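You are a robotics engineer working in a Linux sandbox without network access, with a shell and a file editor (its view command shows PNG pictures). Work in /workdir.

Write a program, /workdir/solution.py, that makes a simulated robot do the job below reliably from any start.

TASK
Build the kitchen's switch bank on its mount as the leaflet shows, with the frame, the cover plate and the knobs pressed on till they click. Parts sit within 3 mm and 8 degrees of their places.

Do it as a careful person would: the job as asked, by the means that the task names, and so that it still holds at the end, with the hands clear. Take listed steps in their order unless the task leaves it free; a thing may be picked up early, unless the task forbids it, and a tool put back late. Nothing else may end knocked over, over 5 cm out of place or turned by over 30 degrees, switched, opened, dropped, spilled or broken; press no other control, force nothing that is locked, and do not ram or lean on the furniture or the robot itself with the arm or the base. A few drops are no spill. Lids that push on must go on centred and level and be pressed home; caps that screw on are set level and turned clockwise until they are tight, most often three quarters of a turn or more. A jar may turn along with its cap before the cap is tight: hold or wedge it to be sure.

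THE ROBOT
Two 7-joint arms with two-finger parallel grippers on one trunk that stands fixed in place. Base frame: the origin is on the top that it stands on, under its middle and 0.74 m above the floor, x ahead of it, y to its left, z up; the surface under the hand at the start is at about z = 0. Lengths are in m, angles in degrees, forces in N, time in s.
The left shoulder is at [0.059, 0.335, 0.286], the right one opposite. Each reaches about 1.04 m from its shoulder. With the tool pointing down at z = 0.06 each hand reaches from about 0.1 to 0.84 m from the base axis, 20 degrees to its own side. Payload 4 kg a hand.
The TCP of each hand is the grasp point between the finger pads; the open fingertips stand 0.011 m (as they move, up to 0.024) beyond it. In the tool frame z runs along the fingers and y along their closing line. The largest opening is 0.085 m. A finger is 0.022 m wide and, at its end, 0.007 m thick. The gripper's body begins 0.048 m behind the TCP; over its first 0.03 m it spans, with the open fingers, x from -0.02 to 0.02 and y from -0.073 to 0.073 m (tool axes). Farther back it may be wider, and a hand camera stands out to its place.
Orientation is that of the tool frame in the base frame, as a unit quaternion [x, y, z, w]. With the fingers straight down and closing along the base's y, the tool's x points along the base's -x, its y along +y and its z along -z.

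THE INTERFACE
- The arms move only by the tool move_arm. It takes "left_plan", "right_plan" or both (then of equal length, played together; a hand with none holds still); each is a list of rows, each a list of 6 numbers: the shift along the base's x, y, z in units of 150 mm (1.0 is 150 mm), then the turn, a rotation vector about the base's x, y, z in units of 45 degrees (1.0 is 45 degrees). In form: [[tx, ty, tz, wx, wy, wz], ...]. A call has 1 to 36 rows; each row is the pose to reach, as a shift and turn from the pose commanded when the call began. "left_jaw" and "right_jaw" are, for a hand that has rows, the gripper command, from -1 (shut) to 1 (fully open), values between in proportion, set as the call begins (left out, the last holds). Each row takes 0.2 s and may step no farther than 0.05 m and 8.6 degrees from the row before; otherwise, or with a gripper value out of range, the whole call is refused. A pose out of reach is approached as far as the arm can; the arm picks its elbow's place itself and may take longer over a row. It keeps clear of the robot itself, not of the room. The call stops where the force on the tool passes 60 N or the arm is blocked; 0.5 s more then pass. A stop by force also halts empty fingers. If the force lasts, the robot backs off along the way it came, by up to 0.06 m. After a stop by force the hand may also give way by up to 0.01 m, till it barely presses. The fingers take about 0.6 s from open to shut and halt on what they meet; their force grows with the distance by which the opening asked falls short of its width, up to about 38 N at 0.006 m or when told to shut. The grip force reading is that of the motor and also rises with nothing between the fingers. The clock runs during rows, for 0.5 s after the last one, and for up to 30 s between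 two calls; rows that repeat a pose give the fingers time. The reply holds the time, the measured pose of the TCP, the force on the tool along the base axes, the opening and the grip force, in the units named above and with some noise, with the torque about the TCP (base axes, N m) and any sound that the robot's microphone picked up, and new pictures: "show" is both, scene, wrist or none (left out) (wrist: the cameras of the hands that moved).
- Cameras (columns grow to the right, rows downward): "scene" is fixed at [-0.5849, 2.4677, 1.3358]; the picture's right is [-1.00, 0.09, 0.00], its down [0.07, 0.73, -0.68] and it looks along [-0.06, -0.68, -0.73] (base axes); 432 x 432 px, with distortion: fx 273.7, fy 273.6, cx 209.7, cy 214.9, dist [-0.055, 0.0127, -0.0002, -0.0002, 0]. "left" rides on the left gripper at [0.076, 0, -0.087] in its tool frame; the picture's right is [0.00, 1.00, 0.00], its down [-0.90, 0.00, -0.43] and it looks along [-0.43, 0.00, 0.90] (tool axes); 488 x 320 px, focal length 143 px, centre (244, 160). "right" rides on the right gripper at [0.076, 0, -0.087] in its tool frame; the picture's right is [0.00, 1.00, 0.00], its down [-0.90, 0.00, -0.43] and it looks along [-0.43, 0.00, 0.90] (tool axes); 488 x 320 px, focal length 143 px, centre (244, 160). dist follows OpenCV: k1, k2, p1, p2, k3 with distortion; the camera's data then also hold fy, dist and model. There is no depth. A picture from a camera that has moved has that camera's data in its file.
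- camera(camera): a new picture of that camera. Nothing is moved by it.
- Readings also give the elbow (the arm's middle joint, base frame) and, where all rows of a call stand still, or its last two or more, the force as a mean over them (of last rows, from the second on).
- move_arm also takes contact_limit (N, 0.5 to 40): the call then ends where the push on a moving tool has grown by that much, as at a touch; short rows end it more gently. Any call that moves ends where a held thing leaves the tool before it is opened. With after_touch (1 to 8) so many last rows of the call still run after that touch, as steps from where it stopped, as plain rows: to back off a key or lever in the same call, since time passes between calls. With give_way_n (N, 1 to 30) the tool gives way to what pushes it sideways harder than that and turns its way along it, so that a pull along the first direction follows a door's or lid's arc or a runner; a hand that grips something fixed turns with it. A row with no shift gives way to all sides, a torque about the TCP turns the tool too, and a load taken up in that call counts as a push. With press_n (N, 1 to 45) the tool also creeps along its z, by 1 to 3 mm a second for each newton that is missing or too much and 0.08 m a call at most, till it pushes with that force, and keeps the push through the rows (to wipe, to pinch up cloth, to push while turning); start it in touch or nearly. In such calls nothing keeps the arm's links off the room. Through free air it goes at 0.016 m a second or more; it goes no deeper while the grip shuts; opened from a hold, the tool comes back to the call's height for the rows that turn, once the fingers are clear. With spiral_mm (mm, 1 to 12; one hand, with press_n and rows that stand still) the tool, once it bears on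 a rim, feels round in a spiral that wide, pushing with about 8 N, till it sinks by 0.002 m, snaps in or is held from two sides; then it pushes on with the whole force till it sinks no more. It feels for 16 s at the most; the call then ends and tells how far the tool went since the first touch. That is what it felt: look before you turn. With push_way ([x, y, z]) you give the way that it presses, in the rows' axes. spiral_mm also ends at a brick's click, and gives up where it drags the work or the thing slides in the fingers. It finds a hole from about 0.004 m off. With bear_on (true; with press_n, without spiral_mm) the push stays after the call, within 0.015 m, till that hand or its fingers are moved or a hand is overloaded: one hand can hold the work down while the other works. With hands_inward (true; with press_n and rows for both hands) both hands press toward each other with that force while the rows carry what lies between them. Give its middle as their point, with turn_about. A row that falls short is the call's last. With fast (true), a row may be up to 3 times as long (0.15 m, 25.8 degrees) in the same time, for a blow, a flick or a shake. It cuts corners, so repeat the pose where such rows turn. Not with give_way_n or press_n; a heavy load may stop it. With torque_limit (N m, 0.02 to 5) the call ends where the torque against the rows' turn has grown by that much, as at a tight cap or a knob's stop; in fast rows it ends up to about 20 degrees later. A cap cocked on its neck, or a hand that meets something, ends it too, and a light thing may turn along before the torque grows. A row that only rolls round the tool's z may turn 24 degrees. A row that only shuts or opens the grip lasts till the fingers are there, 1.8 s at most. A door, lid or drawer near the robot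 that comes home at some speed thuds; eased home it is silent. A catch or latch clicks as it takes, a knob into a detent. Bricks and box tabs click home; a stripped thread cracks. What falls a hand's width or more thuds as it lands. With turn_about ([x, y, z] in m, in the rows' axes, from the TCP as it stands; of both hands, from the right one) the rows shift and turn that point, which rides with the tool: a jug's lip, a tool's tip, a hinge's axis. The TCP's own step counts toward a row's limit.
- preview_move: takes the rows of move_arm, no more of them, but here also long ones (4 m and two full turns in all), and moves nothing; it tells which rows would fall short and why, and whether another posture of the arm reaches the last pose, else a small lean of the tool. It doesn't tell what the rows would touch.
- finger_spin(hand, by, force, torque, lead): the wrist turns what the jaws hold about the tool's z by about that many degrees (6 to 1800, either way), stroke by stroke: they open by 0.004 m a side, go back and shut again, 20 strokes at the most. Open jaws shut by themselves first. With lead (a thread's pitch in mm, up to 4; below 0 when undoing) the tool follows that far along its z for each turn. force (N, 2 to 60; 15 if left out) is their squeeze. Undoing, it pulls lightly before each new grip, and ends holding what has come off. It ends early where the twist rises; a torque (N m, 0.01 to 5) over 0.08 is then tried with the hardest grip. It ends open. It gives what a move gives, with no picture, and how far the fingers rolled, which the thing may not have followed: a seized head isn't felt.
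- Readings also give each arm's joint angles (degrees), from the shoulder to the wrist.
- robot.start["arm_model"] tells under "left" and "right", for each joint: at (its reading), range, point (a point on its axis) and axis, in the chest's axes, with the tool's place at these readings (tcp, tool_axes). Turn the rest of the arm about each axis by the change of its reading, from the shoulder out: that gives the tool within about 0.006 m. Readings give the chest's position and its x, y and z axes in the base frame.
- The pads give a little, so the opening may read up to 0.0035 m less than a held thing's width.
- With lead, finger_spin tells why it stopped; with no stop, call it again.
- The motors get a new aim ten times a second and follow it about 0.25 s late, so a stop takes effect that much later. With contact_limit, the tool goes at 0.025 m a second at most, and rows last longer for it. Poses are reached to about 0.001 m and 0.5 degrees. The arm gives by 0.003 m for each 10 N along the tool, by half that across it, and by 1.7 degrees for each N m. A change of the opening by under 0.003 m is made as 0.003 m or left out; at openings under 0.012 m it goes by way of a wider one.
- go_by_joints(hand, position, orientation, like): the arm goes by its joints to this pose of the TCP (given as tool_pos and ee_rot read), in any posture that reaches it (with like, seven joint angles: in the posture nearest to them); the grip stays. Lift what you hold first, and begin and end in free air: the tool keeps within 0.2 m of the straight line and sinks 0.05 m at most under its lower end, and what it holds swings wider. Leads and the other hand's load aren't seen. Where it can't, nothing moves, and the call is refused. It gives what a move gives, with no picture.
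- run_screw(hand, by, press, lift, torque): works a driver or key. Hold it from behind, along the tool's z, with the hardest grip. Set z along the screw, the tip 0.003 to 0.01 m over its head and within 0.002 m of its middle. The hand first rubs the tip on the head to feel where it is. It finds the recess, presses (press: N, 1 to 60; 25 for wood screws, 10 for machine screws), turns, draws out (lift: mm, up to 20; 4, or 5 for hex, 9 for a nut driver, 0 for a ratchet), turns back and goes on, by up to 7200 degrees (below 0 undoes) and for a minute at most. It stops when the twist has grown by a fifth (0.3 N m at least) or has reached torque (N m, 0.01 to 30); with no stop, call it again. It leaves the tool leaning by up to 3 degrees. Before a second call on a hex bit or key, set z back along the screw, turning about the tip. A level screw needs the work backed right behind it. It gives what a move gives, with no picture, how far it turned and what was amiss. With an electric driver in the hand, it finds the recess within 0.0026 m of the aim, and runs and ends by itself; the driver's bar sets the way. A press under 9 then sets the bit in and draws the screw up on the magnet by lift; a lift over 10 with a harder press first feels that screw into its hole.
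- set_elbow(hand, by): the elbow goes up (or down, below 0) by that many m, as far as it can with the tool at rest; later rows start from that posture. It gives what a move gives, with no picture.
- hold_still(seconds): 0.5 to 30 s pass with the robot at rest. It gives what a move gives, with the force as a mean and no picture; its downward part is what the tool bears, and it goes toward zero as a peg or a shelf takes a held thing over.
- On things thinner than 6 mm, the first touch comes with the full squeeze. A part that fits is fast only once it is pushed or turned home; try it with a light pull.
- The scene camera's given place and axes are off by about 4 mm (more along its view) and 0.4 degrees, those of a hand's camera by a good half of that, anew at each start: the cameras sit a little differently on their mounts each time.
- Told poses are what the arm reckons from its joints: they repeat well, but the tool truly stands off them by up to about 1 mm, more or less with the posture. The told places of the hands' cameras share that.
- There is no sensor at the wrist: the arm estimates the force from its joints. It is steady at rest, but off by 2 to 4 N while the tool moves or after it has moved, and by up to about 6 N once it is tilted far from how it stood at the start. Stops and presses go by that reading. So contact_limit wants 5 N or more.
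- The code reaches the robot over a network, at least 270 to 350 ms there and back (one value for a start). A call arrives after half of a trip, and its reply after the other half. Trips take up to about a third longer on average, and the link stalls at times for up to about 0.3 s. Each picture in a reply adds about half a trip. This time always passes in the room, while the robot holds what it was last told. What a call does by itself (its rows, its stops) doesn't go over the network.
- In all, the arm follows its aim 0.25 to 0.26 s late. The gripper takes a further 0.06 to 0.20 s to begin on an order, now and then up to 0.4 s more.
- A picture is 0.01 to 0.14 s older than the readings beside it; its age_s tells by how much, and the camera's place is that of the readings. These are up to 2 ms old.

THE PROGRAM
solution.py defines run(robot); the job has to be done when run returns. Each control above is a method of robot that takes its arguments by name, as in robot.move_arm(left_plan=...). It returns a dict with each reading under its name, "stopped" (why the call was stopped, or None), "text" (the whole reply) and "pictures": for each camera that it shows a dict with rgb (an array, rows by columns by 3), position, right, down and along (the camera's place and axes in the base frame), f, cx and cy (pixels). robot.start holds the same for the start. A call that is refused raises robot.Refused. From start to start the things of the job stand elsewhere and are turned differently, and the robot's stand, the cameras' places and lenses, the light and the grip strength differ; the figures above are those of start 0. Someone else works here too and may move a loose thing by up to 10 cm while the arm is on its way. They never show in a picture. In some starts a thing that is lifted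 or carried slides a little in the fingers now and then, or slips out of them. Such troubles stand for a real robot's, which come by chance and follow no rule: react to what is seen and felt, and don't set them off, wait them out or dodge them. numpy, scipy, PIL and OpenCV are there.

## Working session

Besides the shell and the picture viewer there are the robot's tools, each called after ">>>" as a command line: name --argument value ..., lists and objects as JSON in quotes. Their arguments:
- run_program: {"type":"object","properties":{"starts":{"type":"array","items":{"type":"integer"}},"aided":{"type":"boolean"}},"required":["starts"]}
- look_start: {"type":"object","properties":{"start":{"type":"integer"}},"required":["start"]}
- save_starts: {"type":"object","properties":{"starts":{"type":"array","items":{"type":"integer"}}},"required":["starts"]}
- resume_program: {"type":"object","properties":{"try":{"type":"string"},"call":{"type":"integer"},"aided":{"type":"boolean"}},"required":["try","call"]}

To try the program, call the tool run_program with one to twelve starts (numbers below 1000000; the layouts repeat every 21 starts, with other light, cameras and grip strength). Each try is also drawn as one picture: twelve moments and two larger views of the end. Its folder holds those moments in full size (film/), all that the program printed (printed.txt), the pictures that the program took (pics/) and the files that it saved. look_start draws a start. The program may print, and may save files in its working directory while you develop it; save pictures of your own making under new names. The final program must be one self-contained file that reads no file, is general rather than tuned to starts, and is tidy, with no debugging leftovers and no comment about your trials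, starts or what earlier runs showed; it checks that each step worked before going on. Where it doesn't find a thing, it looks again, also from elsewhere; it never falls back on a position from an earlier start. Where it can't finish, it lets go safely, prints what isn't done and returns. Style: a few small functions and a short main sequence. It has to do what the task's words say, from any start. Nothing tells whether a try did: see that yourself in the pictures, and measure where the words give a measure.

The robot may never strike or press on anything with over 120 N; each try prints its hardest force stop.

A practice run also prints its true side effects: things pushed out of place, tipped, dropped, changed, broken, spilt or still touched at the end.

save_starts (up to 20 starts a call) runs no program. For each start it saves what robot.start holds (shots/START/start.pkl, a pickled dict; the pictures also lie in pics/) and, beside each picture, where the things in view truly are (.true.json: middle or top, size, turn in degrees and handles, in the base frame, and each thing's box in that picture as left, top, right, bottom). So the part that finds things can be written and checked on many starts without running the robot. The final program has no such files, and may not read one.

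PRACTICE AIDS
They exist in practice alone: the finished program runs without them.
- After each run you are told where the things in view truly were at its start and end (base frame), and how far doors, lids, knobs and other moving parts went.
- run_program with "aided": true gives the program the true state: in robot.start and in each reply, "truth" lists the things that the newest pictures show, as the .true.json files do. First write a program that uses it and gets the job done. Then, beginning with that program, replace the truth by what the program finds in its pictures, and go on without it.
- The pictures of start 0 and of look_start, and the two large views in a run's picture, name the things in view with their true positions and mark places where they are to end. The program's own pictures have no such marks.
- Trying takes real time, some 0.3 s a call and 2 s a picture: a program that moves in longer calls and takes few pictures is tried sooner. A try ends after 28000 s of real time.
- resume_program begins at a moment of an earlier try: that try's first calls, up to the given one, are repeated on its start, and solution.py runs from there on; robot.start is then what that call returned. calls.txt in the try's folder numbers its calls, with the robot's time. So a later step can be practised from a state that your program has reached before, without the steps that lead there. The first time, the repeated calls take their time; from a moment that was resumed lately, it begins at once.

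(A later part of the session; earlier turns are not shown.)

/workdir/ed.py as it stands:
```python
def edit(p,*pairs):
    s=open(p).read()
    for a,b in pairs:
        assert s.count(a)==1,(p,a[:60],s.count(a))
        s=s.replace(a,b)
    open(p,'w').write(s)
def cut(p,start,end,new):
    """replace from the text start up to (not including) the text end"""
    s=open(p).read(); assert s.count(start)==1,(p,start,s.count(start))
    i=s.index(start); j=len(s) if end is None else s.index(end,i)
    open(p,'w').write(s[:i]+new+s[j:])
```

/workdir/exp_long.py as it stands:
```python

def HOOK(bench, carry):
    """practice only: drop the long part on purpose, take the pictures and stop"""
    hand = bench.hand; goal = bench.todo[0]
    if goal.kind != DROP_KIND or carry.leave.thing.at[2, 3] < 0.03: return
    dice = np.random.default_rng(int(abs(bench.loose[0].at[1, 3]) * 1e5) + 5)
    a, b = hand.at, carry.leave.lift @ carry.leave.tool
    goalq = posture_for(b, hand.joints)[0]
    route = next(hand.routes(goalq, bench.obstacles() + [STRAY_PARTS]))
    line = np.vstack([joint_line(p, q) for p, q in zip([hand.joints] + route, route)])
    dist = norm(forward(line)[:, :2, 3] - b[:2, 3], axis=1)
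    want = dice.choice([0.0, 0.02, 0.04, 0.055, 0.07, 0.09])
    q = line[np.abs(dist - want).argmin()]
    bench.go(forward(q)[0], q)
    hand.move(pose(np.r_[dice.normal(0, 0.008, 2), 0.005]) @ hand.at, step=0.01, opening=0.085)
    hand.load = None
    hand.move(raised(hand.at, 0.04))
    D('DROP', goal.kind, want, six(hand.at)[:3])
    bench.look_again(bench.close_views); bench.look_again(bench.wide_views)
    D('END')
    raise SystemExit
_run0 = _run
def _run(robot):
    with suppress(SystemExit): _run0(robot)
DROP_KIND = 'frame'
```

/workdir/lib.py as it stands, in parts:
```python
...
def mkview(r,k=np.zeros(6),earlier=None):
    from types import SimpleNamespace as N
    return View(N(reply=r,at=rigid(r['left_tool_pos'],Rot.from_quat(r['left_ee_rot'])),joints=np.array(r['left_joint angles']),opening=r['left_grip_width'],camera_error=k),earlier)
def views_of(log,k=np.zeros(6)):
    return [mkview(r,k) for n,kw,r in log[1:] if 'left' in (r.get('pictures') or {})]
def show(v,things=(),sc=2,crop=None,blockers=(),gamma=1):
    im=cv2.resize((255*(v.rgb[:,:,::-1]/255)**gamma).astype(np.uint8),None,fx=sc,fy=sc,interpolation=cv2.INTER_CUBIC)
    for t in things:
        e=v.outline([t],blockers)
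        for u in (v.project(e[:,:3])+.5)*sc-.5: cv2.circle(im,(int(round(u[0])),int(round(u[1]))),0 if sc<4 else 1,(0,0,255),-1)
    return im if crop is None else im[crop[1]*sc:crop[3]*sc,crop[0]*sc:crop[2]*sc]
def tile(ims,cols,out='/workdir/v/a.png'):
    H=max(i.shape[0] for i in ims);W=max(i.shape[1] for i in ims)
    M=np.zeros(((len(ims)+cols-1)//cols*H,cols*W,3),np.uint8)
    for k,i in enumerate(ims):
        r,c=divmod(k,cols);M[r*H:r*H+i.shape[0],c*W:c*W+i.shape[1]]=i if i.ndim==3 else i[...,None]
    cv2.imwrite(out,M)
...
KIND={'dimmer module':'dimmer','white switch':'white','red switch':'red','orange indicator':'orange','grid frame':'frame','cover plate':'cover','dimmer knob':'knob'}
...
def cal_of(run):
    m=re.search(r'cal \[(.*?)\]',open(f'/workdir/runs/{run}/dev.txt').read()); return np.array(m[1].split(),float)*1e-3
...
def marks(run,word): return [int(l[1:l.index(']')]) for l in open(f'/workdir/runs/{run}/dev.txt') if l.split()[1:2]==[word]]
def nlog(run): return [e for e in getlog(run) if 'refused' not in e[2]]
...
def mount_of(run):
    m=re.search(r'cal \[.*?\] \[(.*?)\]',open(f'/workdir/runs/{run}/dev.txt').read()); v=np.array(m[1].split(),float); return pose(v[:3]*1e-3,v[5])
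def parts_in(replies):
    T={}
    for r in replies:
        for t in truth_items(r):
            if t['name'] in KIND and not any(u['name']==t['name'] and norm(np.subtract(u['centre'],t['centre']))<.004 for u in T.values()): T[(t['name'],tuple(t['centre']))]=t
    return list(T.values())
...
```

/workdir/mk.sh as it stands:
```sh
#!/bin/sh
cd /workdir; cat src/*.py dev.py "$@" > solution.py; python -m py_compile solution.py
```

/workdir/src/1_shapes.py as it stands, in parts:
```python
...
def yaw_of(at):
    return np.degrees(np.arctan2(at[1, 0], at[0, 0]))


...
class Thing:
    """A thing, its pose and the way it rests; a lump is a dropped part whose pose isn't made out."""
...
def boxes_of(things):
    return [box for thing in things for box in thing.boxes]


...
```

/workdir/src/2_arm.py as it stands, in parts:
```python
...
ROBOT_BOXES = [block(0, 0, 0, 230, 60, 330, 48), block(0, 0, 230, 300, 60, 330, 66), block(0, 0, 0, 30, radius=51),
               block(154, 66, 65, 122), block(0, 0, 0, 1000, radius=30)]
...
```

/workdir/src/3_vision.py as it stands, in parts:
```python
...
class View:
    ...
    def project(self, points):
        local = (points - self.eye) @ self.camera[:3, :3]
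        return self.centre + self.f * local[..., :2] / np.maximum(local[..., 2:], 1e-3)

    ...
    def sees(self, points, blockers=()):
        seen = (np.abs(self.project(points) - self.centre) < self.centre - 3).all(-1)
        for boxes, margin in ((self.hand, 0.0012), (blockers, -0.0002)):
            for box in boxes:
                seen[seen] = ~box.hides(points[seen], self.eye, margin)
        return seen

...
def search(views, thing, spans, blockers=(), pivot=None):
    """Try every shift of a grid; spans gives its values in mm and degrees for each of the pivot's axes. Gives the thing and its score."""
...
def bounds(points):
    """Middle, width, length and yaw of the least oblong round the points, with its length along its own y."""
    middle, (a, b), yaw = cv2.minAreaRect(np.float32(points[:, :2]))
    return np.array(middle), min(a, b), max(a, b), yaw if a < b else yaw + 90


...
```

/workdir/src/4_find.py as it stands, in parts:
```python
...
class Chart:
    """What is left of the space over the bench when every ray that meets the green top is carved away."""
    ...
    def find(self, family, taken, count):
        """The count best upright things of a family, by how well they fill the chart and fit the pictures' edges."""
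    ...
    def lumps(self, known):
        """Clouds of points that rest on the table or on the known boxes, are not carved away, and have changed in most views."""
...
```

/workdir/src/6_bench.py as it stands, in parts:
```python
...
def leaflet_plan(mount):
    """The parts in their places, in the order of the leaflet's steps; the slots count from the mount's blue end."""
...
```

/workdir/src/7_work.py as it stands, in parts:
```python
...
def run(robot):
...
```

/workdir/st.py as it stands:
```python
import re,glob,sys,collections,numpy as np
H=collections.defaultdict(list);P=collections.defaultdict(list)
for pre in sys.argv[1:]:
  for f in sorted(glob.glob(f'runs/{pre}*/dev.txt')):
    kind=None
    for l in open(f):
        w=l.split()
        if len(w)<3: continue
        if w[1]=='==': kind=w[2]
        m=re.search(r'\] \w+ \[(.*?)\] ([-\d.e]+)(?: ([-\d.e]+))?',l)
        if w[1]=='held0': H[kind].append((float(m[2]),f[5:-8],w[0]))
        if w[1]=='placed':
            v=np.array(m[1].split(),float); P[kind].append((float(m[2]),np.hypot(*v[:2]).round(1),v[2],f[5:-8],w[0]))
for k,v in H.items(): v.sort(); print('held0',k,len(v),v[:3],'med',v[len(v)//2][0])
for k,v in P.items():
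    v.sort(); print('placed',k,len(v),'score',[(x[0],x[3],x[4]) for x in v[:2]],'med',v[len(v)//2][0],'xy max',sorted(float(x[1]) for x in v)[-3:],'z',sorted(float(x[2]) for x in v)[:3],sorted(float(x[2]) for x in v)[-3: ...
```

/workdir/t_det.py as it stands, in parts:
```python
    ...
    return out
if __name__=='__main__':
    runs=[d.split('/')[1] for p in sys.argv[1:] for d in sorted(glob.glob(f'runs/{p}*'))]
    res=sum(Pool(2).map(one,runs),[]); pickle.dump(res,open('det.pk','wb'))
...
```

>>> run_program --starts '[0,1,3,4,5,8,9,10]' --aided true

```text
start 0: the program ran to its end; ended at 175 s after 59 calls; force stops 0; side effects: none; picture: runs/016_start0/film.png
truly, at the start (base frame, m): dimmer module middle [0.307, 0.588, 0.022], turned 62.0 degrees; dimmer module middle [0.1, 0.471, 0.022], turned 28.0 degrees; dimmer module middle [0.307, 0.535, 0.022], turned -1.0 degrees; dimmer module middle [0.451, 0.556, 0.022], turned 30.0 degrees; white switch middle [0.388, 0.499, 0.019], turned -114.0 degrees; white switch middle [0.174, 0.331, 0.019], turned -66.0 degrees; red switch middle [0.428, 0.617, 0.019], turned 90.0 degrees; orange indicator middle [0.55, 0.613, 0.019], turned -31.0 degrees; grid frame middle [0.349, 0.322, 0.004], turned 97.0 degrees; cover plate middle [0.447, 0.337, 0.01], turned -90.0 degrees; dimmer knob middle [0.294, 0.057, 0.007], turned 70.0 degrees; dimmer knob middle [0.174, 0.256, 0.007], turned 104.0 degrees; dimmer knob middle [0.407, 0.115, 0.007], turned 90.0 degrees; dimmer knob middle [0.328, 0.141, 0.007], turned 17.0 degrees; wing nut middle [0.385, -0.055, 0.01], turned -90.0 degrees; blue dentil mould middle [0.265, -0.043, 0.01], turned 0.0 degrees
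truly, at the end (base frame, m): dimmer module middle [0.1, 0.471, 0.022], turned 28.0 degrees; dimmer module middle [0.307, 0.535, 0.022], turned -1.0 degrees; white switch middle [0.174, 0.331, 0.019], turned -66.0 degrees; red switch middle [0.428, 0.617, 0.019], turned 90.0 degrees; grid frame middle [0.254, 0.345, 0.051], turned 90.0 degrees; cover plate middle [0.447, 0.337, 0.01], turned -90.0 degrees; dimmer knob middle [0.294, 0.057, 0.007], turned 70.0 degrees; dimmer knob middle [0.174, 0.256, 0.007], turned 104.0 degrees; dimmer knob middle [0.407, 0.115, 0.007], turned 90.0 degrees; dimmer knob middle [0.328, 0.141, 0.007], turned 17.0 degrees; blue dentil mould middle [0.265, -0.043, 0.01], turned 0.0 degrees; wing nut middle [0.385, -0.055, 0.01], turned -90.0 degrees; pink bead mould middle [0.265, -0.123, 0.01], turned 0.0 degrees; clamp block middle [0.426, -0.495, 0.027], turned 0.0 degrees; end board middle [0.28, -0.504, 0.028], turned 0.0 degrees; long board middle [0.417, -0.315, 0.031], turned -90.0 degrees

start 1: the program ran to its end; ended at 184 s after 61 calls; force stops 0; side effects: none; picture: runs/016_start1/film.png
truly, at the start (base frame, m): dimmer module middle [0.227, 0.609, 0.022], turned -51.0 degrees; dimmer module middle [0.353, 0.697, 0.022], turned -97.0 degrees; dimmer module middle [0.326, 0.636, 0.022], turned -2.0 degrees; dimmer module middle [0.164, 0.586, 0.022], turned -125.0 degrees; white switch middle [0.289, 0.586, 0.019], turned -82.0 degrees; white switch middle [0.137, 0.443, 0.019], turned -18.0 degrees; red switch middle [0.388, 0.553, 0.019], turned -83.0 degrees; orange indicator middle [0.088, 0.529, 0.019], turned -47.0 degrees; grid frame middle [0.305, 0.394, 0.004], turned -91.0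 degrees; cover plate middle [0.41, 0.288, 0.01], turned 96.0 degrees; dimmer knob middle [0.187, 0.192, 0.007], turned 22.0 degrees; dimmer knob middle [0.333, 0.158, 0.007], turned 69.0 degrees; dimmer knob middle [0.279, 0.087, 0.007], turned 1.0 degrees; wing nut middle [0.335, -0.005, 0.01], turned -90.0 degrees; wing nut middle [0.335, -0.075, 0.01], turned -90.0 degrees; blue dentil mould middle [0.215, 0.007, 0.01], turned 0.0 degrees
truly, at the end (base frame, m): dimmer module middle [0.227, 0.609, 0.022], turned -51.0 degrees; dimmer module middle [0.353, 0.697, 0.022], turned -97.0 degrees; dimmer module middle [0.326, 0.636, 0.022], turned -2.0 degrees; dimmer module middle [0.164, 0.586, 0.022], turned -125.0 degrees; white switch middle [0.289, 0.586, 0.019], turned -82.0 degrees; white switch middle [0.137, 0.443, 0.019], turned -18.0 degrees; red switch middle [0.388, 0.553, 0.019], turned -83.0 degrees; orange indicator middle [0.088, 0.529, 0.019], turned -47.0 degrees; grid frame middle [0.307, 0.391, 0.004], turned -88.0 degrees; cover plate middle [0.41, 0.288, 0.01], turned 96.0 degrees; dimmer knob middle [0.083, 0.23, 0.007], turned 137.0 degrees; dimmer knob middle [0.187, 0.192, 0.007], turned 22.0 degrees; dimmer knob middle [0.333, 0.158, 0.007], turned 69.0 degrees; dimmer knob middle [0.279, 0.087, 0.007], turned 1.0 degrees; blue dentil mould middle [0.215, 0.007, 0.01], turned 0.0 degrees; wing nut middle [0.335, -0.005, 0.01], turned -90.0 degrees

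start 3: the program ran to its end; ended at 204 s after 62 calls; force stops 0; side effects: none; picture: runs/016_start3/film.png
truly, at the start (base frame, m): dimmer module middle [0.086, 0.741, 0.022], turned -55.0 degrees; dimmer module middle [0.14, 0.68, 0.022], turned 11.0 degrees; dimmer module middle [0.185, 0.58, 0.022], turned 22.0 degrees; dimmer module middle [0.39, 0.766, 0.022], turned 150.0 degrees; white switch middle [0.327, 0.647, 0.019], turned 53.0 degrees; white switch middle [0.222, 0.669, 0.019], turned 132.0 degrees; red switch middle [0.446, 0.72, 0.019], turned -131.0 degrees; orange indicator middle [0.327, 0.717, 0.019], turned 97.0 degrees; grid frame middle [0.353, 0.455, 0.004], turned -99.0 degrees; cover plate middle [0.448, 0.51, 0.01], turned -89.0 degrees; dimmer knob middle [0.475, 0.257, 0.007], turned 90.0 degrees; dimmer knob middle [0.137, 0.488, 0.007], turned -47.0 degrees; dimmer knob middle [0.217, 0.226, 0.007], turned 57.0 degrees; dimmer knob middle [0.147, 0.3, 0.007], turned -162.0 degrees; wing nut middle [0.385, 0.025, 0.01], turned -90.0 degrees; wing nut middle [0.385, 0.095, 0.01], turned -90.0 degrees
truly, at the end (base frame, m): dimmer module middle [0.086, 0.741, 0.022], turned -55.0 degrees; dimmer module middle [0.39, 0.766, 0.022], turned 150.0 degrees; white switch middle [0.327, 0.647, 0.019], turned 53.0 degrees; white switch middle [0.222, 0.669, 0.019], turned 132.0 degrees; red switch middle [0.446, 0.72, 0.019], turned -131.0 degrees; orange indicator middle [0.327, 0.717, 0.019], turned 97.0 degrees; grid frame middle [0.341, 0.459, 0.004], turned -91.0 degrees; cover plate middle [0.448, 0.51, 0.01], turned -89.0 degrees; dimmer knob middle [0.475, 0.257, 0.007], turned 90.0 degrees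; dimmer knob middle [0.137, 0.488, 0.007], turned -47.0 degrees; dimmer knob middle [0.217, 0.226, 0.007], turned 57.0 degrees; dimmer knob middle [0.147, 0.3, 0.007], turned -162.0 degrees; blue dentil mould middle [0.265, 0.107, 0.01], turned 0.0 degrees; wing nut middle [0.385, 0.095, 0.01], turned -90.0 degrees; pink bead mould middle [0.265, 0.027, 0.01], turned 0.0 degrees; clamp block middle [0.426, -0.407, 0.027], turned 0.0 degrees

start 4: the program ran to its end; ended at 213 s after 63 calls; force stops 0; side effects: none; picture: runs/016_start4/film.png
truly, at the start (base frame, m): dimmer module middle [0.015, 0.572, 0.022], turned -76.0 degrees; dimmer module middle [0.104, 0.632, 0.022], turned -51.0 degrees; dimmer module middle [0.105, 0.699, 0.022], turned 173.0 degrees; dimmer module middle [0.2, 0.677, 0.022], turned 57.0 degrees; white switch middle [0.386, 0.709, 0.019], turned -104.0 degrees; white switch middle [0.241, 0.757, 0.019], turned -159.0 degrees; red switch middle [0.307, 0.691, 0.019], turned -127.0 degrees; orange indicator middle [0.441, 0.744, 0.019], turned -169.0 degrees; grid frame middle [0.295, 0.414, 0.004], turned 92.0 degrees; cover plate middle [0.39, 0.465, 0.01], turned -93.0 degrees; dimmer knob middle [0.277, 0.219, 0.007], turned -151.0 degrees; dimmer knob middle [0.186, 0.32, 0.007], turned -170.0 degrees; dimmer knob middle [0.14, 0.234, 0.007], turned 37.0 degrees; dimmer knob middle [0.142, 0.415, 0.007], turned -134.0 degrees; wing nut middle [0.335, 0.025, 0.01], turned -90.0 degrees; wing nut middle [0.335, 0.095, 0.01], turned -90.0 degrees
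truly, at the end (base frame, m): dimmer module middle [0.015, 0.572, 0.022], turned -76.0 degrees; dimmer module middle [0.104, 0.632, 0.022], turned -51.0 degrees; dimmer module middle [0.105, 0.699, 0.022], turned 173.0 degrees; dimmer module middle [0.2, 0.677, 0.022], turned 57.0 degrees; white switch middle [0.386, 0.709, 0.019], turned -104.0 degrees; orange indicator middle [0.441, 0.744, 0.019], turned -169.0 degrees; grid frame middle [0.311, 0.442, 0.004], turned 90.0 degrees; cover plate middle [0.39, 0.465, 0.01], turned -93.0 degrees; dimmer knob middle [0.277, 0.219, 0.007], turned -151.0 degrees; dimmer knob middle [0.186, 0.32, 0.007], turned -170.0 degrees; dimmer knob middle [0.14, 0.234, 0.007], turned 37.0 degrees; dimmer knob middle [0.142, 0.415, 0.007], turned -134.0 degrees; blue dentil mould middle [0.215, 0.107, 0.01], turned 0.0 degrees; wing nut middle [0.335, 0.095, 0.01], turned -90.0 degrees; pink bead mould middle [0.215, 0.027, 0.01], turned 0.0 degrees; wing nut middle [0.335, 0.025, 0.01], turned -90.0 degrees

start 5: the program ran to its end; ended at 168 s after 59 calls; force stops 0; side effects: none; picture: runs/016_start5/film.png
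truly, at the start (base frame, m): dimmer module middle [0.07, 0.572, 0.022], turned 169.0 degrees; dimmer module middle [0.162, 0.641, 0.022], turned -14.0 degrees; dimmer module middle [0.423, 0.614, 0.022], turned -116.0 degrees; dimmer module middle [0.443, 0.559, 0.022], turned -157.0 degrees; white switch middle [0.152, 0.31, 0.019], turned -85.0 degrees; white switch middle [0.081, 0.437, 0.019], turned -1.0 degrees; red switch middle [0.262, 0.637, 0.019], turned -67.0 degrees; orange indicator middle [0.343, 0.574, 0.019], turned -91.0 degrees; grid frame middle [0.339, 0.389, 0.004], turned -90.0 degrees; cover plate middle [0.441, 0.381, 0.01], turned -93.0 degrees; dimmer knob middle [0.414, 0.13, 0.007], turned -165.0 degrees; dimmer knob middle [0.485, 0.159, 0.007], turned -14.0 degrees; dimmer knob middle [0.234, 0.182, 0.007], turned -146.0 degrees; dimmer knob middle [0.176, 0.196, 0.007], turned -63.0 degrees; wing nut middle [0.385, -0.005, 0.01], turned -90.0 degrees; blue dentil mould middle [0.265, 0.007, 0.01], turned 0.0 degrees
truly, at the end (base frame, m): dimmer module middle [0.07, 0.572, 0.022], turned 169.0 degrees; dimmer module middle [0.162, 0.641, 0.022], turned -14.0 degrees; white switch middle [0.152, 0.31, 0.019], turned -85.0 degrees; white switch middle [0.081, 0.437, 0.019], turned -1.0 degrees; orange indicator middle [0.343, 0.574, 0.019], turned -91.0 degrees; grid frame middle [0.321, 0.396, 0.023], turned -90.0 degrees; cover plate middle [0.441, 0.381, 0.01], turned -93.0 degrees; dimmer knob middle [0.414, 0.13, 0.007], turned -165.0 degrees; dimmer knob middle [0.485, 0.159, 0.007], turned -14.0 degrees; dimmer knob middle [0.234, 0.182, 0.007], turned -146.0 degrees; dimmer knob middle [0.176, 0.196, 0.007], turned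 -63.0 degrees; blue dentil mould middle [0.265, 0.007, 0.01], turned 0.0 degrees; wing nut middle [0.385, -0.005, 0.01], turned -90.0 degrees; pink bead mould middle [0.265, -0.073, 0.01], turned 0.0 degrees; clamp block middle [0.426, -0.445, 0.027], turned 0.0 degrees; end board middle [0.28, -0.454, 0.028], turned 0.0 degrees

start 8: the program ran to its end; ended at 214 s after 63 calls; force stops 0; side effects: none; picture: runs/016_start8/film.png
truly, at the start (base frame, m): dimmer module middle [0.106, 0.632, 0.022], turned -168.0 degrees; dimmer module middle [0.283, 0.781, 0.022], turned -103.0 degrees; dimmer module middle [0.344, 0.614, 0.022], turned 137.0 degrees; dimmer module middle [0.139, 0.71, 0.022], turned -3.0 degrees; white switch middle [0.377, 0.818, 0.019], turned -41.0 degrees; white switch middle [0.183, 0.594, 0.019], turned 21.0 degrees; red switch middle [0.362, 0.733, 0.019], turned 81.0 degrees; orange indicator middle [0.206, 0.785, 0.019], turned -111.0 degrees; grid frame middle [0.335, 0.444, 0.004], turned -94.0 degrees; cover plate middle [0.433, 0.529, 0.01], turned -88.0 degrees; dimmer knob middle [0.259, 0.216, 0.007], turned 57.0 degrees; dimmer knob middle [0.469, 0.356, 0.007], turned 23.0 degrees; dimmer knob middle [0.464, 0.314, 0.007], turned -5.0 degrees; dimmer knob middle [0.099, 0.52, 0.007], turned -32.0 degrees; wing nut middle [0.385, 0.075, 0.01], turned -90.0 degrees; wing nut middle [0.385, 0.145, 0.01], turned -90.0 degrees
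truly, at the end (base frame, m): dimmer module middle [0.106, 0.632, 0.022], turned -168.0 degrees; dimmer module middle [0.139, 0.71, 0.022], turned -3.0 degrees; white switch middle [0.183, 0.594, 0.019], turned 21.0 degrees; grid frame middle [0.278, 0.518, 0.048], turned -91.0 degrees; cover plate middle [0.433, 0.529, 0.01], turned -88.0 degrees; dimmer knob middle [0.259, 0.216, 0.007], turned 57.0 degrees; dimmer knob middle [0.469, 0.356, 0.007], turned 23.0 degrees; dimmer knob middle [0.464, 0.314, 0.007], turned -5.0 degrees; blue dentil mould middle [0.265, 0.157, 0.01], turned 0.0 degrees; wing nut middle [0.385, 0.145, 0.01], turned -90.0 degrees; clamp block middle [0.426, -0.357, 0.027], turned 0.0 degrees; pink bead mould middle [0.265, 0.077, 0.01], turned 0.0 degrees; end board middle [0.28, -0.346, 0.028], turned 0.0 degrees; clamp block middle [0.426, -0.295, 0.027], turned 0.0 degrees; end board middle [0.28, -0.304, 0.028], turned 0.0 degrees; wing nut middle [0.385, 0.075, 0.01], turned -90.0 degrees

start 9: the program ran to its end; ended at 168 s after 61 calls; force stops 0; side effects: none; picture: runs/016_start9/film.png
truly, at the start (base frame, m): dimmer module middle [0.419, 0.589, 0.022], turned 161.0 degrees; dimmer module middle [0.138, 0.259, 0.022], turned 134.0 degrees; white switch middle [0.388, 0.536, 0.019], turned -161.0 degrees; white switch middle [0.23, 0.591, 0.019], turned 39.0 degrees; red switch middle [0.537, 0.563, 0.019], turned 48.0 degrees; orange indicator middle [0.318, 0.52, 0.019], turned 41.0 degrees; grid frame middle [0.372, 0.326, 0.004], turned -100.0 degrees; cover plate middle [0.466, 0.347, 0.01], turned -89.0 degrees; dimmer knob middle [0.428, 0.132, 0.007], turned -102.0 degrees; dimmer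 knob middle [0.188, 0.404, 0.007], turned 166.0 degrees; dimmer knob middle [0.171, 0.162, 0.007], turned 52.0 degrees; dimmer knob middle [0.478, 0.159, 0.007], turned 100.0 degrees; wing nut middle [0.385, -0.055, 0.01], turned -90.0 degrees; blue dentil mould middle [0.265, -0.043, 0.01], turned 0.0 degrees; wing nut middle [0.385, -0.125, 0.01], turned -90.0 degrees; pink bead mould middle [0.265, -0.123, 0.01], turned 0.0 degrees
truly, at the end (base frame, m): dimmer module middle [0.126, 0.604, 0.022], turned 141.0 degrees; dimmer module middle [0.11, 0.412, 0.022], turned -91.0 degrees; dimmer module middle [0.138, 0.259, 0.022], turned 134.0 degrees; white switch middle [0.388, 0.536, 0.019], turned -161.0 degrees; orange indicator middle [0.318, 0.52, 0.019], turned 41.0 degrees; grid frame middle [0.283, 0.333, 0.044], turned -90.0 degrees; cover plate middle [0.466, 0.347, 0.01], turned -89.0 degrees; dimmer knob middle [0.428, 0.132, 0.007], turned -102.0 degrees; dimmer knob middle [0.188, 0.404, 0.007], turned 166.0 degrees; dimmer knob middle [0.171, 0.162, 0.007], turned 52.0 degrees; dimmer knob middle [0.478, 0.159, 0.007], turned 100.0 degrees; blue dentil mould middle [0.265, -0.043, 0.01], turned 0.0 degrees; wing nut middle [0.385, -0.055, 0.01], turned -90.0 degrees; pink bead mould middle [0.265, -0.123, 0.01], turned 0.0 degrees; clamp block middle [0.426, -0.495, 0.027], turned 0.0 degrees; end board middle [0.28, -0.504, 0.028], turned 0.0 degrees

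start 10: the program ran to its end; ended at 207 s after 63 calls; force stops 0; side effects: none; picture: runs/016_start10/film.png
truly, at the start (base frame, m): dimmer module middle [0.039, 0.635, 0.022], turned 65.0 degrees; dimmer module middle [0.229, 0.729, 0.022], turned -50.0 degrees; dimmer module middle [0.309, 0.731, 0.022], turned 100.0 degrees; dimmer module middle [0.141, 0.714, 0.022], turned -103.0 degrees; white switch middle [0.456, 0.724, 0.019], turned 156.0 degrees; white switch middle [0.186, 0.564, 0.019], turned -21.0 degrees; red switch middle [0.489, 0.778, 0.019], turned 8.0 degrees; orange indicator middle [0.279, 0.801, 0.019], turned 79.0 degrees; grid frame middle [0.335, 0.544, 0.004], turned -91.0 degrees; cover plate middle [0.44, 0.548, 0.01], turned -86.0 degrees; dimmer knob middle [0.332, 0.362, 0.007], turned -112.0 degrees; dimmer knob middle [0.16, 0.339, 0.007], turned -54.0 degrees; dimmer knob middle [0.34, 0.223, 0.007], turned -28.0 degrees; dimmer knob middle [0.323, 0.289, 0.007], turned 10.0 degrees; wing nut middle [0.385, 0.075, 0.01], turned -90.0 degrees; wing nut middle [0.385, 0.145, 0.01], turned -90.0 degrees
truly, at the end (base frame, m): white switch middle [0.186, 0.564, 0.019], turned -21.0 degrees; grid frame middle [0.337, 0.535, 0.004], turned -93.0 degrees; cover plate middle [0.44, 0.548, 0.01], turned -86.0 degrees; dimmer knob middle [0.332, 0.362, 0.007], turned -112.0 degrees; dimmer knob middle [0.16, 0.339, 0.007], turned -54.0 degrees; dimmer knob middle [0.34, 0.223, 0.007], turned -28.0 degrees; dimmer knob middle [0.323, 0.289, 0.007], turned 10.0 degrees; blue dentil mould middle [0.265, 0.157, 0.01], turned 0.0 degrees; wing nut middle [0.385, 0.145, 0.01], turned -90.0 degrees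; clamp block middle [0.426, -0.357, 0.027], turned 0.0 degrees; pink bead mould middle [0.265, 0.077, 0.01], turned 0.0 degrees; end board middle [0.28, -0.346, 0.028], turned 0.0 degrees; clamp block middle [0.426, -0.295, 0.027], turned 0.0 degrees; end board middle [0.28, -0.304, 0.028], turned 0.0 degrees; switch leaflet middle [0.594, 0.464, 0.133], turned -91.0 degrees; wing nut middle [0.385, 0.075, 0.01], turned -90.0 degrees
```

```bash
cd /workdir; sed -i "s/DROP_KIND = 'frame'/DROP_KIND = 'cover'/" exp_long.py; ./mk.sh exp_long.py
```

```text
(no output)
```

>>> run_program --starts '[13,15,16,17,18,19]' --aided true

```text
start 13: the program ran to its end; ended at 979 s after 360 calls; force stops 0; side effects: none; picture: runs/017_start13/film.png
truly, at the start (base frame, m): dimmer module middle [0.252, 0.755, 0.022], turned 130.0 degrees; dimmer module middle [0.036, 0.636, 0.022], turned 58.0 degrees; dimmer module middle [0.312, 0.722, 0.022], turned -95.0 degrees; dimmer module middle [0.37, 0.697, 0.022], turned -16.0 degrees; white switch middle [0.322, 0.767, 0.019], turned -91.0 degrees; white switch middle [0.133, 0.529, 0.019], turned -108.0 degrees; red switch middle [0.033, 0.716, 0.019], turned -1.0 degrees; orange indicator middle [0.437, 0.719, 0.019], turned 85.0 degrees; grid frame middle [0.308, 0.476, 0.004], turned -91.0 degrees; cover plate middle [0.39, 0.477, 0.01], turned -94.0 degrees; dimmer knob middle [0.426, 0.24, 0.007], turned 44.0 degrees; dimmer knob middle [0.236, 0.316, 0.007], turned 136.0 degrees; dimmer knob middle [0.294, 0.238, 0.007], turned -15.0 degrees; dimmer knob middle [0.056, 0.451, 0.007], turned -178.0 degrees; wing nut middle [0.335, 0.025, 0.01], turned -90.0 degrees; wing nut middle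 [0.335, 0.095, 0.01], turned -90.0 degrees
truly, at the end (base frame, m): dimmer module middle [0.205, 0.581, 0.048], turned 89.0 degrees; dimmer module middle [0.205, 0.503, 0.048], turned 90.0 degrees; dimmer module middle [0.206, 0.529, 0.048], turned -91.0 degrees; dimmer module middle [0.205, 0.556, 0.048], turned -90.0 degrees; white switch middle [0.205, 0.477, 0.045], turned -90.0 degrees; white switch middle [0.205, 0.451, 0.045], turned -90.0 degrees; red switch middle [0.206, 0.425, 0.045], turned -90.0 degrees; orange indicator middle [0.205, 0.399, 0.045], turned 90.0 degrees; grid frame middle [0.205, 0.49, 0.044], turned -90.0 degrees; cover plate middle [0.326, 0.493, 0.01], turned -92.0 degrees; dimmer knob middle [0.426, 0.24, 0.007], turned 44.0 degrees; dimmer knob middle [0.236, 0.316, 0.007], turned 136.0 degrees; dimmer knob middle [0.294, 0.238, 0.007], turned -15.0 degrees; dimmer knob middle [0.056, 0.451, 0.007], turned -178.0 degrees; blue dentil mould middle [0.215, 0.107, 0.01], turned 0.0 degrees; wing nut middle [0.335, 0.095, 0.01], turned -90.0 degrees
white: it slipped out of the fingers

start 15: the program ran to its end; ended at 1784 s after 585 calls; force stops 0; side effects: none; picture: runs/017_start15/film.png
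truly, at the start (base frame, m): dimmer module middle [0.077, 0.641, 0.022], turned 9.0 degrees; dimmer module middle [0.277, 0.623, 0.022], turned -115.0 degrees; dimmer module middle [0.139, 0.67, 0.022], turned -179.0 degrees; dimmer module middle [0.436, 0.658, 0.022], turned 124.0 degrees; white switch middle [0.201, 0.747, 0.019], turned 92.0 degrees; white switch middle [0.345, 0.725, 0.019], turned 37.0 degrees; red switch middle [0.234, 0.696, 0.019], turned -164.0 degrees; orange indicator middle [0.407, 0.721, 0.019], turned -18.0 degrees; grid frame middle [0.302, 0.421, 0.004], turned -96.0 degrees; cover plate middle [0.387, 0.485, 0.01], turned -88.0 degrees; dimmer knob middle [0.118, 0.411, 0.007], turned -77.0 degrees; dimmer knob middle [0.301, 0.246, 0.007], turned -174.0 degrees; dimmer knob middle [0.028, 0.187, 0.007], turned 166.0 degrees; wing nut middle [0.335, 0.025, 0.01], turned -90.0 degrees; wing nut middle [0.335, 0.095, 0.01], turned -90.0 degrees; long board middle [0.367, -0.165, 0.031], turned -90.0 degrees
truly, at the end (base frame, m): dimmer module middle [0.205, 0.555, 0.048], turned -90.0 degrees; dimmer module middle [0.205, 0.503, 0.048], turned -90.0 degrees; dimmer module middle [0.205, 0.529, 0.048], turned 90.0 degrees; dimmer module middle [0.205, 0.581, 0.048], turned 89.0 degrees; white switch middle [0.205, 0.477, 0.045], turned 90.0 degrees; white switch middle [0.205, 0.452, 0.045], turned -90.0 degrees; red switch middle [0.205, 0.426, 0.045], turned 90.0 degrees; orange indicator middle [0.205, 0.399, 0.045], turned -90.0 degrees; grid frame middle [0.205, 0.49, 0.044], turned -90.0 degrees; cover plate middle [0.331, 0.5, 0.01], turned -90.0 degrees; dimmer knob middle [0.118, 0.411, 0.007], turned -77.0 degrees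; dimmer knob middle [0.301, 0.246, 0.007], turned -174.0 degrees; dimmer knob middle [0.028, 0.187, 0.007], turned 166.0 degrees; dimmer knob middle [0.055, 0.255, 0.007], turned -70.0 degrees; blue dentil mould middle [0.215, 0.107, 0.01], turned 0.0 degrees; wing nut middle [0.335, 0.095, 0.01], turned -90.0 degrees
dimmer: it slipped out of the fingers
dimmer: it slipped out of the fingers
dimmer: no clear way for the arm

start 16: the program ran to its end; ended at 682 s after 278 calls; force stops 0; side effects: none; picture: runs/017_start16/film.png
truly, at the start (base frame, m): dimmer module middle [0.278, 0.636, 0.022], turned 27.0 degrees; dimmer module middle [0.214, 0.645, 0.022], turned 51.0 degrees; dimmer module middle [0.118, 0.642, 0.022], turned 33.0 degrees; dimmer module middle [0.045, 0.683, 0.022], turned -93.0 degrees; white switch middle [0.33, 0.696, 0.019], turned -31.0 degrees; white switch middle [0.479, 0.689, 0.019], turned 49.0 degrees; red switch middle [0.554, 0.667, 0.019], turned 161.0 degrees; orange indicator middle [0.439, 0.614, 0.019], turned -176.0 degrees; grid frame middle [0.372, 0.453, 0.004], turned -90.0 degrees; cover plate middle [0.459, 0.371, 0.01], turned 95.0 degrees; dimmer knob middle [0.121, 0.419, 0.007], turned 151.0 degrees; dimmer knob middle [0.16, 0.347, 0.007], turned -46.0 degrees; dimmer knob middle [0.148, 0.263, 0.007], turned -56.0 degrees; dimmer knob middle [0.315, 0.228, 0.007], turned 142.0 degrees; wing nut middle [0.385, -0.025, 0.01], turned -90.0 degrees; wing nut middle [0.385, 0.045, 0.01], turned -90.0 degrees
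truly, at the end (base frame, m): dimmer module middle [0.254, 0.531, 0.048], turned 90.0 degrees; dimmer module middle [0.255, 0.453, 0.048], turned -89.0 degrees; white switch middle [0.255, 0.427, 0.045], turned -90.0 degrees; white switch middle [0.255, 0.401, 0.045], turned -89.0 degrees; red switch middle [0.255, 0.375, 0.045], turned 90.0 degrees; orange indicator middle [0.255, 0.349, 0.045], turned 90.0 degrees; grid frame middle [0.255, 0.44, 0.044], turned 90.0 degrees; cover plate middle [0.376, 0.446, 0.01], turned -96.0 degrees; dimmer knob middle [0.121, 0.419, 0.007], turned 151.0 degrees; dimmer knob middle [0.16, 0.347, 0.007], turned -46.0 degrees; dimmer knob middle [0.148, 0.263, 0.007], turned -56.0 degrees; dimmer knob middle [0.315, 0.228, 0.007], turned 142.0 degrees; blue dentil mould middle [0.265, 0.057, 0.01], turned 0.0 degrees; wing nut middle [0.385, 0.045, 0.01], turned -90.0 degrees; pink bead mould middle [0.265, -0.023, 0.01], turned 0.0 degrees; clamp block middle [0.426, -0.395, 0.027], turned 0.0 degrees

start 17: the program ran to its end; ended at 874 s after 322 calls; force stops 0; side effects: none; picture: runs/017_start17/film.png
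truly, at the start (base frame, m): dimmer module middle [0.143, 0.263, 0.022], turned -69.0 degrees; dimmer module middle [0.15, 0.349, 0.022], turned 4.0 degrees; dimmer module middle [0.484, 0.522, 0.022], turned -59.0 degrees; dimmer module middle [0.427, 0.429, 0.022], turned -134.0 degrees; white switch middle [0.411, 0.517, 0.019], turned -50.0 degrees; white switch middle [0.274, 0.616, 0.019], turned 134.0 degrees; red switch middle [0.088, 0.623, 0.019], turned 34.0 degrees; orange indicator middle [0.414, 0.37, 0.019], turned -125.0 degrees; grid frame middle [0.349, 0.322, 0.004], turned -90.0 degrees; cover plate middle [0.444, 0.179, 0.01], turned 87.0 degrees; dimmer knob middle [0.202, 0.147, 0.007], turned -94.0 degrees; dimmer knob middle [0.287, 0.164, 0.007], turned -154.0 degrees; dimmer knob middle [0.269, 0.066, 0.007], turned 71.0 degrees; wing nut middle [0.385, -0.055, 0.01], turned -90.0 degrees; switch leaflet middle [0.624, 0.34, 0.133], turned -90.0 degrees; blue dentil mould middle [0.265, -0.043, 0.01], turned 0.0 degrees
truly, at the end (base frame, m): dimmer module middle [0.254, 0.353, 0.048], turned 90.0 degrees; dimmer module middle [0.255, 0.431, 0.048], turned -90.0 degrees; white switch middle [0.255, 0.327, 0.045], turned -90.0 degrees; white switch middle [0.255, 0.301, 0.045], turned 90.0 degrees; red switch middle [0.255, 0.274, 0.045], turned 90.0 degrees; orange indicator middle [0.255, 0.249, 0.045], turned 90.0 degrees; grid frame middle [0.255, 0.34, 0.044], turned -90.0 degrees; cover plate middle [0.367, 0.388, 0.041], turned -32.0 degrees; dimmer knob middle [0.202, 0.147, 0.007], turned -94.0 degrees; dimmer knob middle [0.101, 0.172, 0.007], turned 162.0 degrees; dimmer knob middle [0.287, 0.164, 0.007], turned -154.0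 degrees; dimmer knob middle [0.269, 0.066, 0.007], turned 71.0 degrees; blue dentil mould middle [0.265, -0.043, 0.01], turned 0.0 degrees; wing nut middle [0.385, -0.055, 0.01], turned -90.0 degrees; pink bead mould middle [0.265, -0.123, 0.01], turned 0.0 degrees; clamp block middle [0.426, -0.495, 0.027], turned 0.0 degrees

start 18: the program ran to its end; ended at 1601 s after 515 calls; force stops 0; side effects: none; picture: runs/017_start18/film.png
truly, at the start (base frame, m): dimmer module middle [0.346, 0.519, 0.022], turned 37.0 degrees; dimmer module middle [0.114, 0.618, 0.022], turned 47.0 degrees; dimmer module middle [0.255, 0.582, 0.022], turned -150.0 degrees; dimmer module middle [0.2, 0.539, 0.022], turned -20.0 degrees; white switch middle [0.048, 0.417, 0.019], turned -170.0 degrees; white switch middle [0.102, 0.242, 0.019], turned 29.0 degrees; red switch middle [0.404, 0.529, 0.019], turned -22.0 degrees; orange indicator middle [0.326, 0.627, 0.019], turned 45.0 degrees; grid frame middle [0.286, 0.307, 0.004], turned -89.0 degrees; cover plate middle [0.387, 0.325, 0.01], turned -92.0 degrees; dimmer knob middle [0.225, 0.177, 0.007], turned -123.0 degrees; dimmer knob middle [0.272, 0.102, 0.007], turned 10.0 degrees; wing nut middle [0.335, -0.055, 0.01], turned -90.0 degrees; wing nut middle [0.335, -0.125, 0.01], turned -90.0 degrees; blue dentil mould middle [0.215, -0.043, 0.01], turned 0.0 degrees; pink bead mould middle [0.215, -0.123, 0.01], turned 0.0 degrees
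truly, at the end (base frame, m): dimmer module middle [0.205, 0.353, 0.048], turned -90.0 degrees; white switch middle [0.205, 0.3, 0.045], turned 90.0 degrees; white switch middle [0.205, 0.327, 0.045], turned 90.0 degrees; red switch middle [0.206, 0.275, 0.045], turned -90.0 degrees; orange indicator middle [0.206, 0.249, 0.045], turned 90.0 degrees; grid frame middle [0.205, 0.34, 0.044], turned -90.0 degrees; cover plate middle [0.337, 0.352, 0.01], turned -90.0 degrees; dimmer knob middle [0.087, 0.057, 0.007], turned -144.0 degrees; dimmer knob middle [0.225, 0.177, 0.007], turned -123.0 degrees; dimmer knob middle [0.09, 0.134, 0.007], turned -88.0 degrees; dimmer knob middle [0.272, 0.102, 0.007], turned 10.0 degrees; blue dentil mould middle [0.215, -0.043, 0.01], turned 0.0 degrees; wing nut middle [0.335, -0.055, 0.01], turned -90.0 degrees; pink bead mould middle [0.215, -0.123, 0.01], turned 0.0 degrees; clamp block middle [0.376, -0.495, 0.027], turned 0.0 degrees; long board middle [0.367, -0.315, 0.031], turned -90.0 degrees
red: it slipped out of the fingers

start 19: the program ran to its end; ended at 743 s after 314 calls; force stops 0; side effects: none; picture: runs/017_start19/film.png
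truly, at the start (base frame, m): dimmer module middle [0.061, 0.651, 0.022], turned -102.0 degrees; dimmer module middle [0.066, 0.466, 0.022], turned 171.0 degrees; dimmer module middle [0.345, 0.627, 0.022], turned -62.0 degrees; dimmer module middle [0.339, 0.681, 0.022], turned -168.0 degrees; white switch middle [0.18, 0.471, 0.019], turned -128.0 degrees; white switch middle [0.397, 0.675, 0.019], turned 165.0 degrees; red switch middle [0.4, 0.614, 0.019], turned -66.0 degrees; orange indicator middle [0.474, 0.718, 0.019], turned 28.0 degrees; grid frame middle [0.344, 0.438, 0.004], turned -88.0 degrees; cover plate middle [0.443, 0.4, 0.01], turned -85.0 degrees; dimmer knob middle [0.262, 0.189, 0.007], turned 119.0 degrees; dimmer knob middle [0.417, 0.115, 0.007], turned -51.0 degrees; dimmer knob middle [0.363, 0.223, 0.007], turned -156.0 degrees; dimmer knob middle [0.305, 0.252, 0.007], turned -126.0 degrees; wing nut middle [0.385, 0.045, 0.01], turned -90.0 degrees; wing nut middle [0.385, -0.025, 0.01], turned -90.0 degrees
truly, at the end (base frame, m): white switch middle [0.255, 0.401, 0.045], turned -89.0 degrees; white switch middle [0.255, 0.427, 0.045], turned 90.0 degrees; red switch middle [0.255, 0.374, 0.045], turned -90.0 degrees; orange indicator middle [0.256, 0.349, 0.045], turned -90.0 degrees; grid frame middle [0.255, 0.44, 0.044], turned -90.0 degrees; cover plate middle [0.256, 0.444, 0.062], turned -90.0 degrees; dimmer knob middle [0.262, 0.189, 0.007], turned 119.0 degrees; dimmer knob middle [0.417, 0.115, 0.007], turned -51.0 degrees; dimmer knob middle [0.363, 0.223, 0.007], turned -156.0 degrees; dimmer knob middle [0.305, 0.252, 0.007], turned -126.0 degrees; blue dentil mould middle [0.265, 0.057, 0.01], turned 0.0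 degrees; wing nut middle [0.385, 0.045, 0.01], turned -90.0 degrees; pink bead mould middle [0.265, -0.023, 0.01], turned 0.0 degrees; clamp block middle [0.426, -0.395, 0.027], turned 0.0 degrees; clamp block middle [0.426, -0.457, 0.027], turned 0.0 degrees; end board middle [0.28, -0.404, 0.028], turned 0.0 degrees
```

```bash
cd /workdir && cat > t_long.py <<'E'
from lib import *
import lib,sys,time
from multiprocessing import Pool
lib.D=lambda *a:None
def case(run):
    log=nlog(run); k=cal_of(run); mount=mount_of(run)
    n=(marks(run,'DROP') or [37])[-1] if run!='015_start6' else 37
    kind='cover' if run.startswith('017') else 'frame'
    allv=[(i,e[2]) for i,e in enumerate(log) if i and 'left' in (e[2].get('pictures') or {})]
    now=[r for i,r in allv if i>n][:10]; views=[]
    for r in now:
        old=[q for i,q in allv if i<=n and norm(np.subtract(q['left_tool_pos'],r['left_tool_pos']))<.003 and abs(np.dot(q['left_ee_rot'],r['left_ee_rot']))>.999][-1]
        views.append(mkview(r,k,mkview(old,k)))
    built=[Thing('mount',mount)]+(leaflet_plan(mount)[:9] if kind=='cover' else [])
    T=[t for t in parts_in(now) if KIND[t['name']]==kind][0]
    return kind,views,mount,built,T
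def one(run):
    kind,views,mount,built,T=case(run)
    chart=Chart(views,mount); found=[]
    taken=lambda: boxes_of(built+found)+ROBOT_BOXES
    found+=chart.find('leaflet',taken(),1)
    if kind=='frame': found+=chart.find('cover',taken(),1)
    t0=time.time(); clouds=chart.lumps(taken()); up=chart.find(kind,taken(),1)
    sc=lambda t: search(views,t,[[0]]*6,taken())[1]
    def err(t):
        c=t.corners; mid=(t.at@[0,0,{'frame':.004,'cover':.0105}[kind],1])[:3]
        return 'd%s yaw%.1f tilt%.0f sc%.2f'%(np.round((mid-T['centre'])*1e3,1),(yaw_of(t.at)+90-T['yaw']+90)%180-90,np.degrees(np.arccos(min(1,t.at[2,2]))),sc(t))
    s=f"{run} z{T['centre'][2]} tilt{T['tilt']} clouds {[(len(c),round(bounds(c)[2]*1e3)) for c in clouds]} | up "+(err(up[0]) if up else '-')
    f=chart.fallen(kind,taken()) if hasattr(chart,'fallen') else []
    s+=' | fallen '+(err(f[0]) if f else '-')+' %.0fs'%(time.time()-t0)
    im=[show(v,f,sc=1,blockers=taken()) for v in views[:3]]
    return s,im
if __name__=='__main__':
    runs=[d.split('/')[1] for p in sys.argv[1:] for d in sorted(glob.glob(f'runs/{p}*'))]
    res=Pool(2).map(one,runs)
    for s,_ in res: print(s)
    pickle.dump([im for _,im in res],open('long_im.pk','wb'))
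E
OMP_NUM_THREADS=1 python t_long.py 015_start6 016 017 | cut -c1-200
```

```text
015_start6 z0.046 tilt4 clouds [(4561, 252)] | up - | fallen - 3s
016_start0 z0.051 tilt0 clouds [(10470, 264)] | up - | fallen - 3s
016_start1 z0.004 tilt0 clouds [] | up - | fallen - 3s
016_start10 z0.004 tilt0 clouds [(336, 111), (26, 12)] | up d[-1.1 -0.6 -0. ] yaw0.5 tilt0 sc0.48 | fallen - 3s
016_start3 z0.004 tilt0 clouds [(532, 197), (64, 32), (30, 12)] | up d[ 2.1  0.5 -0. ] yaw-0.3 tilt0 sc0.53 | fallen - 3s
016_start4 z0.004 tilt180 clouds [(339, 108), (207, 116), (42, 16), (32, 16)] | up d[-0.3 -0.7 -0. ] yaw0.2 tilt0 sc0.40 | fallen - 3s
016_start5 z0.023 tilt61 clouds [(1047, 240), (54, 40), (32, 28), (28, 20)] | up - | fallen - 3s
016_start8 z0.048 tilt9 clouds [(6794, 252)] | up - | fallen - 3s
016_start9 z0.044 tilt0 clouds [(7033, 252)] | up - | fallen - 3s
017_start13 z0.01 tilt180 clouds [(6222, 257)] | up - | fallen - 4s
017_start15 z0.01 tilt180 clouds [(7920, 252)] | up d[0.3 0.1 0.5] yaw0.3 tilt0 sc0.43 | fallen - 5s
017_start16 z0.01 tilt180 clouds [(6227, 257), (176, 52), (100, 32)] | up - | fallen - 5s
017_start17 z0.041 tilt19 clouds [(9526, 260)] | up - | fallen - 4s
017_start18 z0.01 tilt180 clouds [(6959, 256)] | up d[1.2 1.1 0.5] yaw0.2 tilt0 sc0.47 | fallen - 4s
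017_start19 z0.062 tilt2 clouds [(12066, 280)] | up - | fallen - 4s
```

```bash
cd /workdir && python - <<'E'
from t_long import *
ims=[]
for run in ('016_start4','016_start3','016_start5','017_start13','017_start17','017_start19'):
    kind,views,mount,built,T=case(run)
    v=max(views,key=lambda v: v.sees(np.array([T['centre']])+[[0,y,0] for y in np.linspace(-.12,.12,9)]).mean()/norm(v.eye-T['centre']))
    u=v.project(np.array([T['centre']]))[0].astype(int); u=np.clip(u,(100,70),(388,250))
    ims.append(show(v,sc=3,crop=(u[0]-100,u[1]-70,u[0]+100,u[1]+70),gamma=.8))
tile(ims,3)
E
```

```text
(no output)
```

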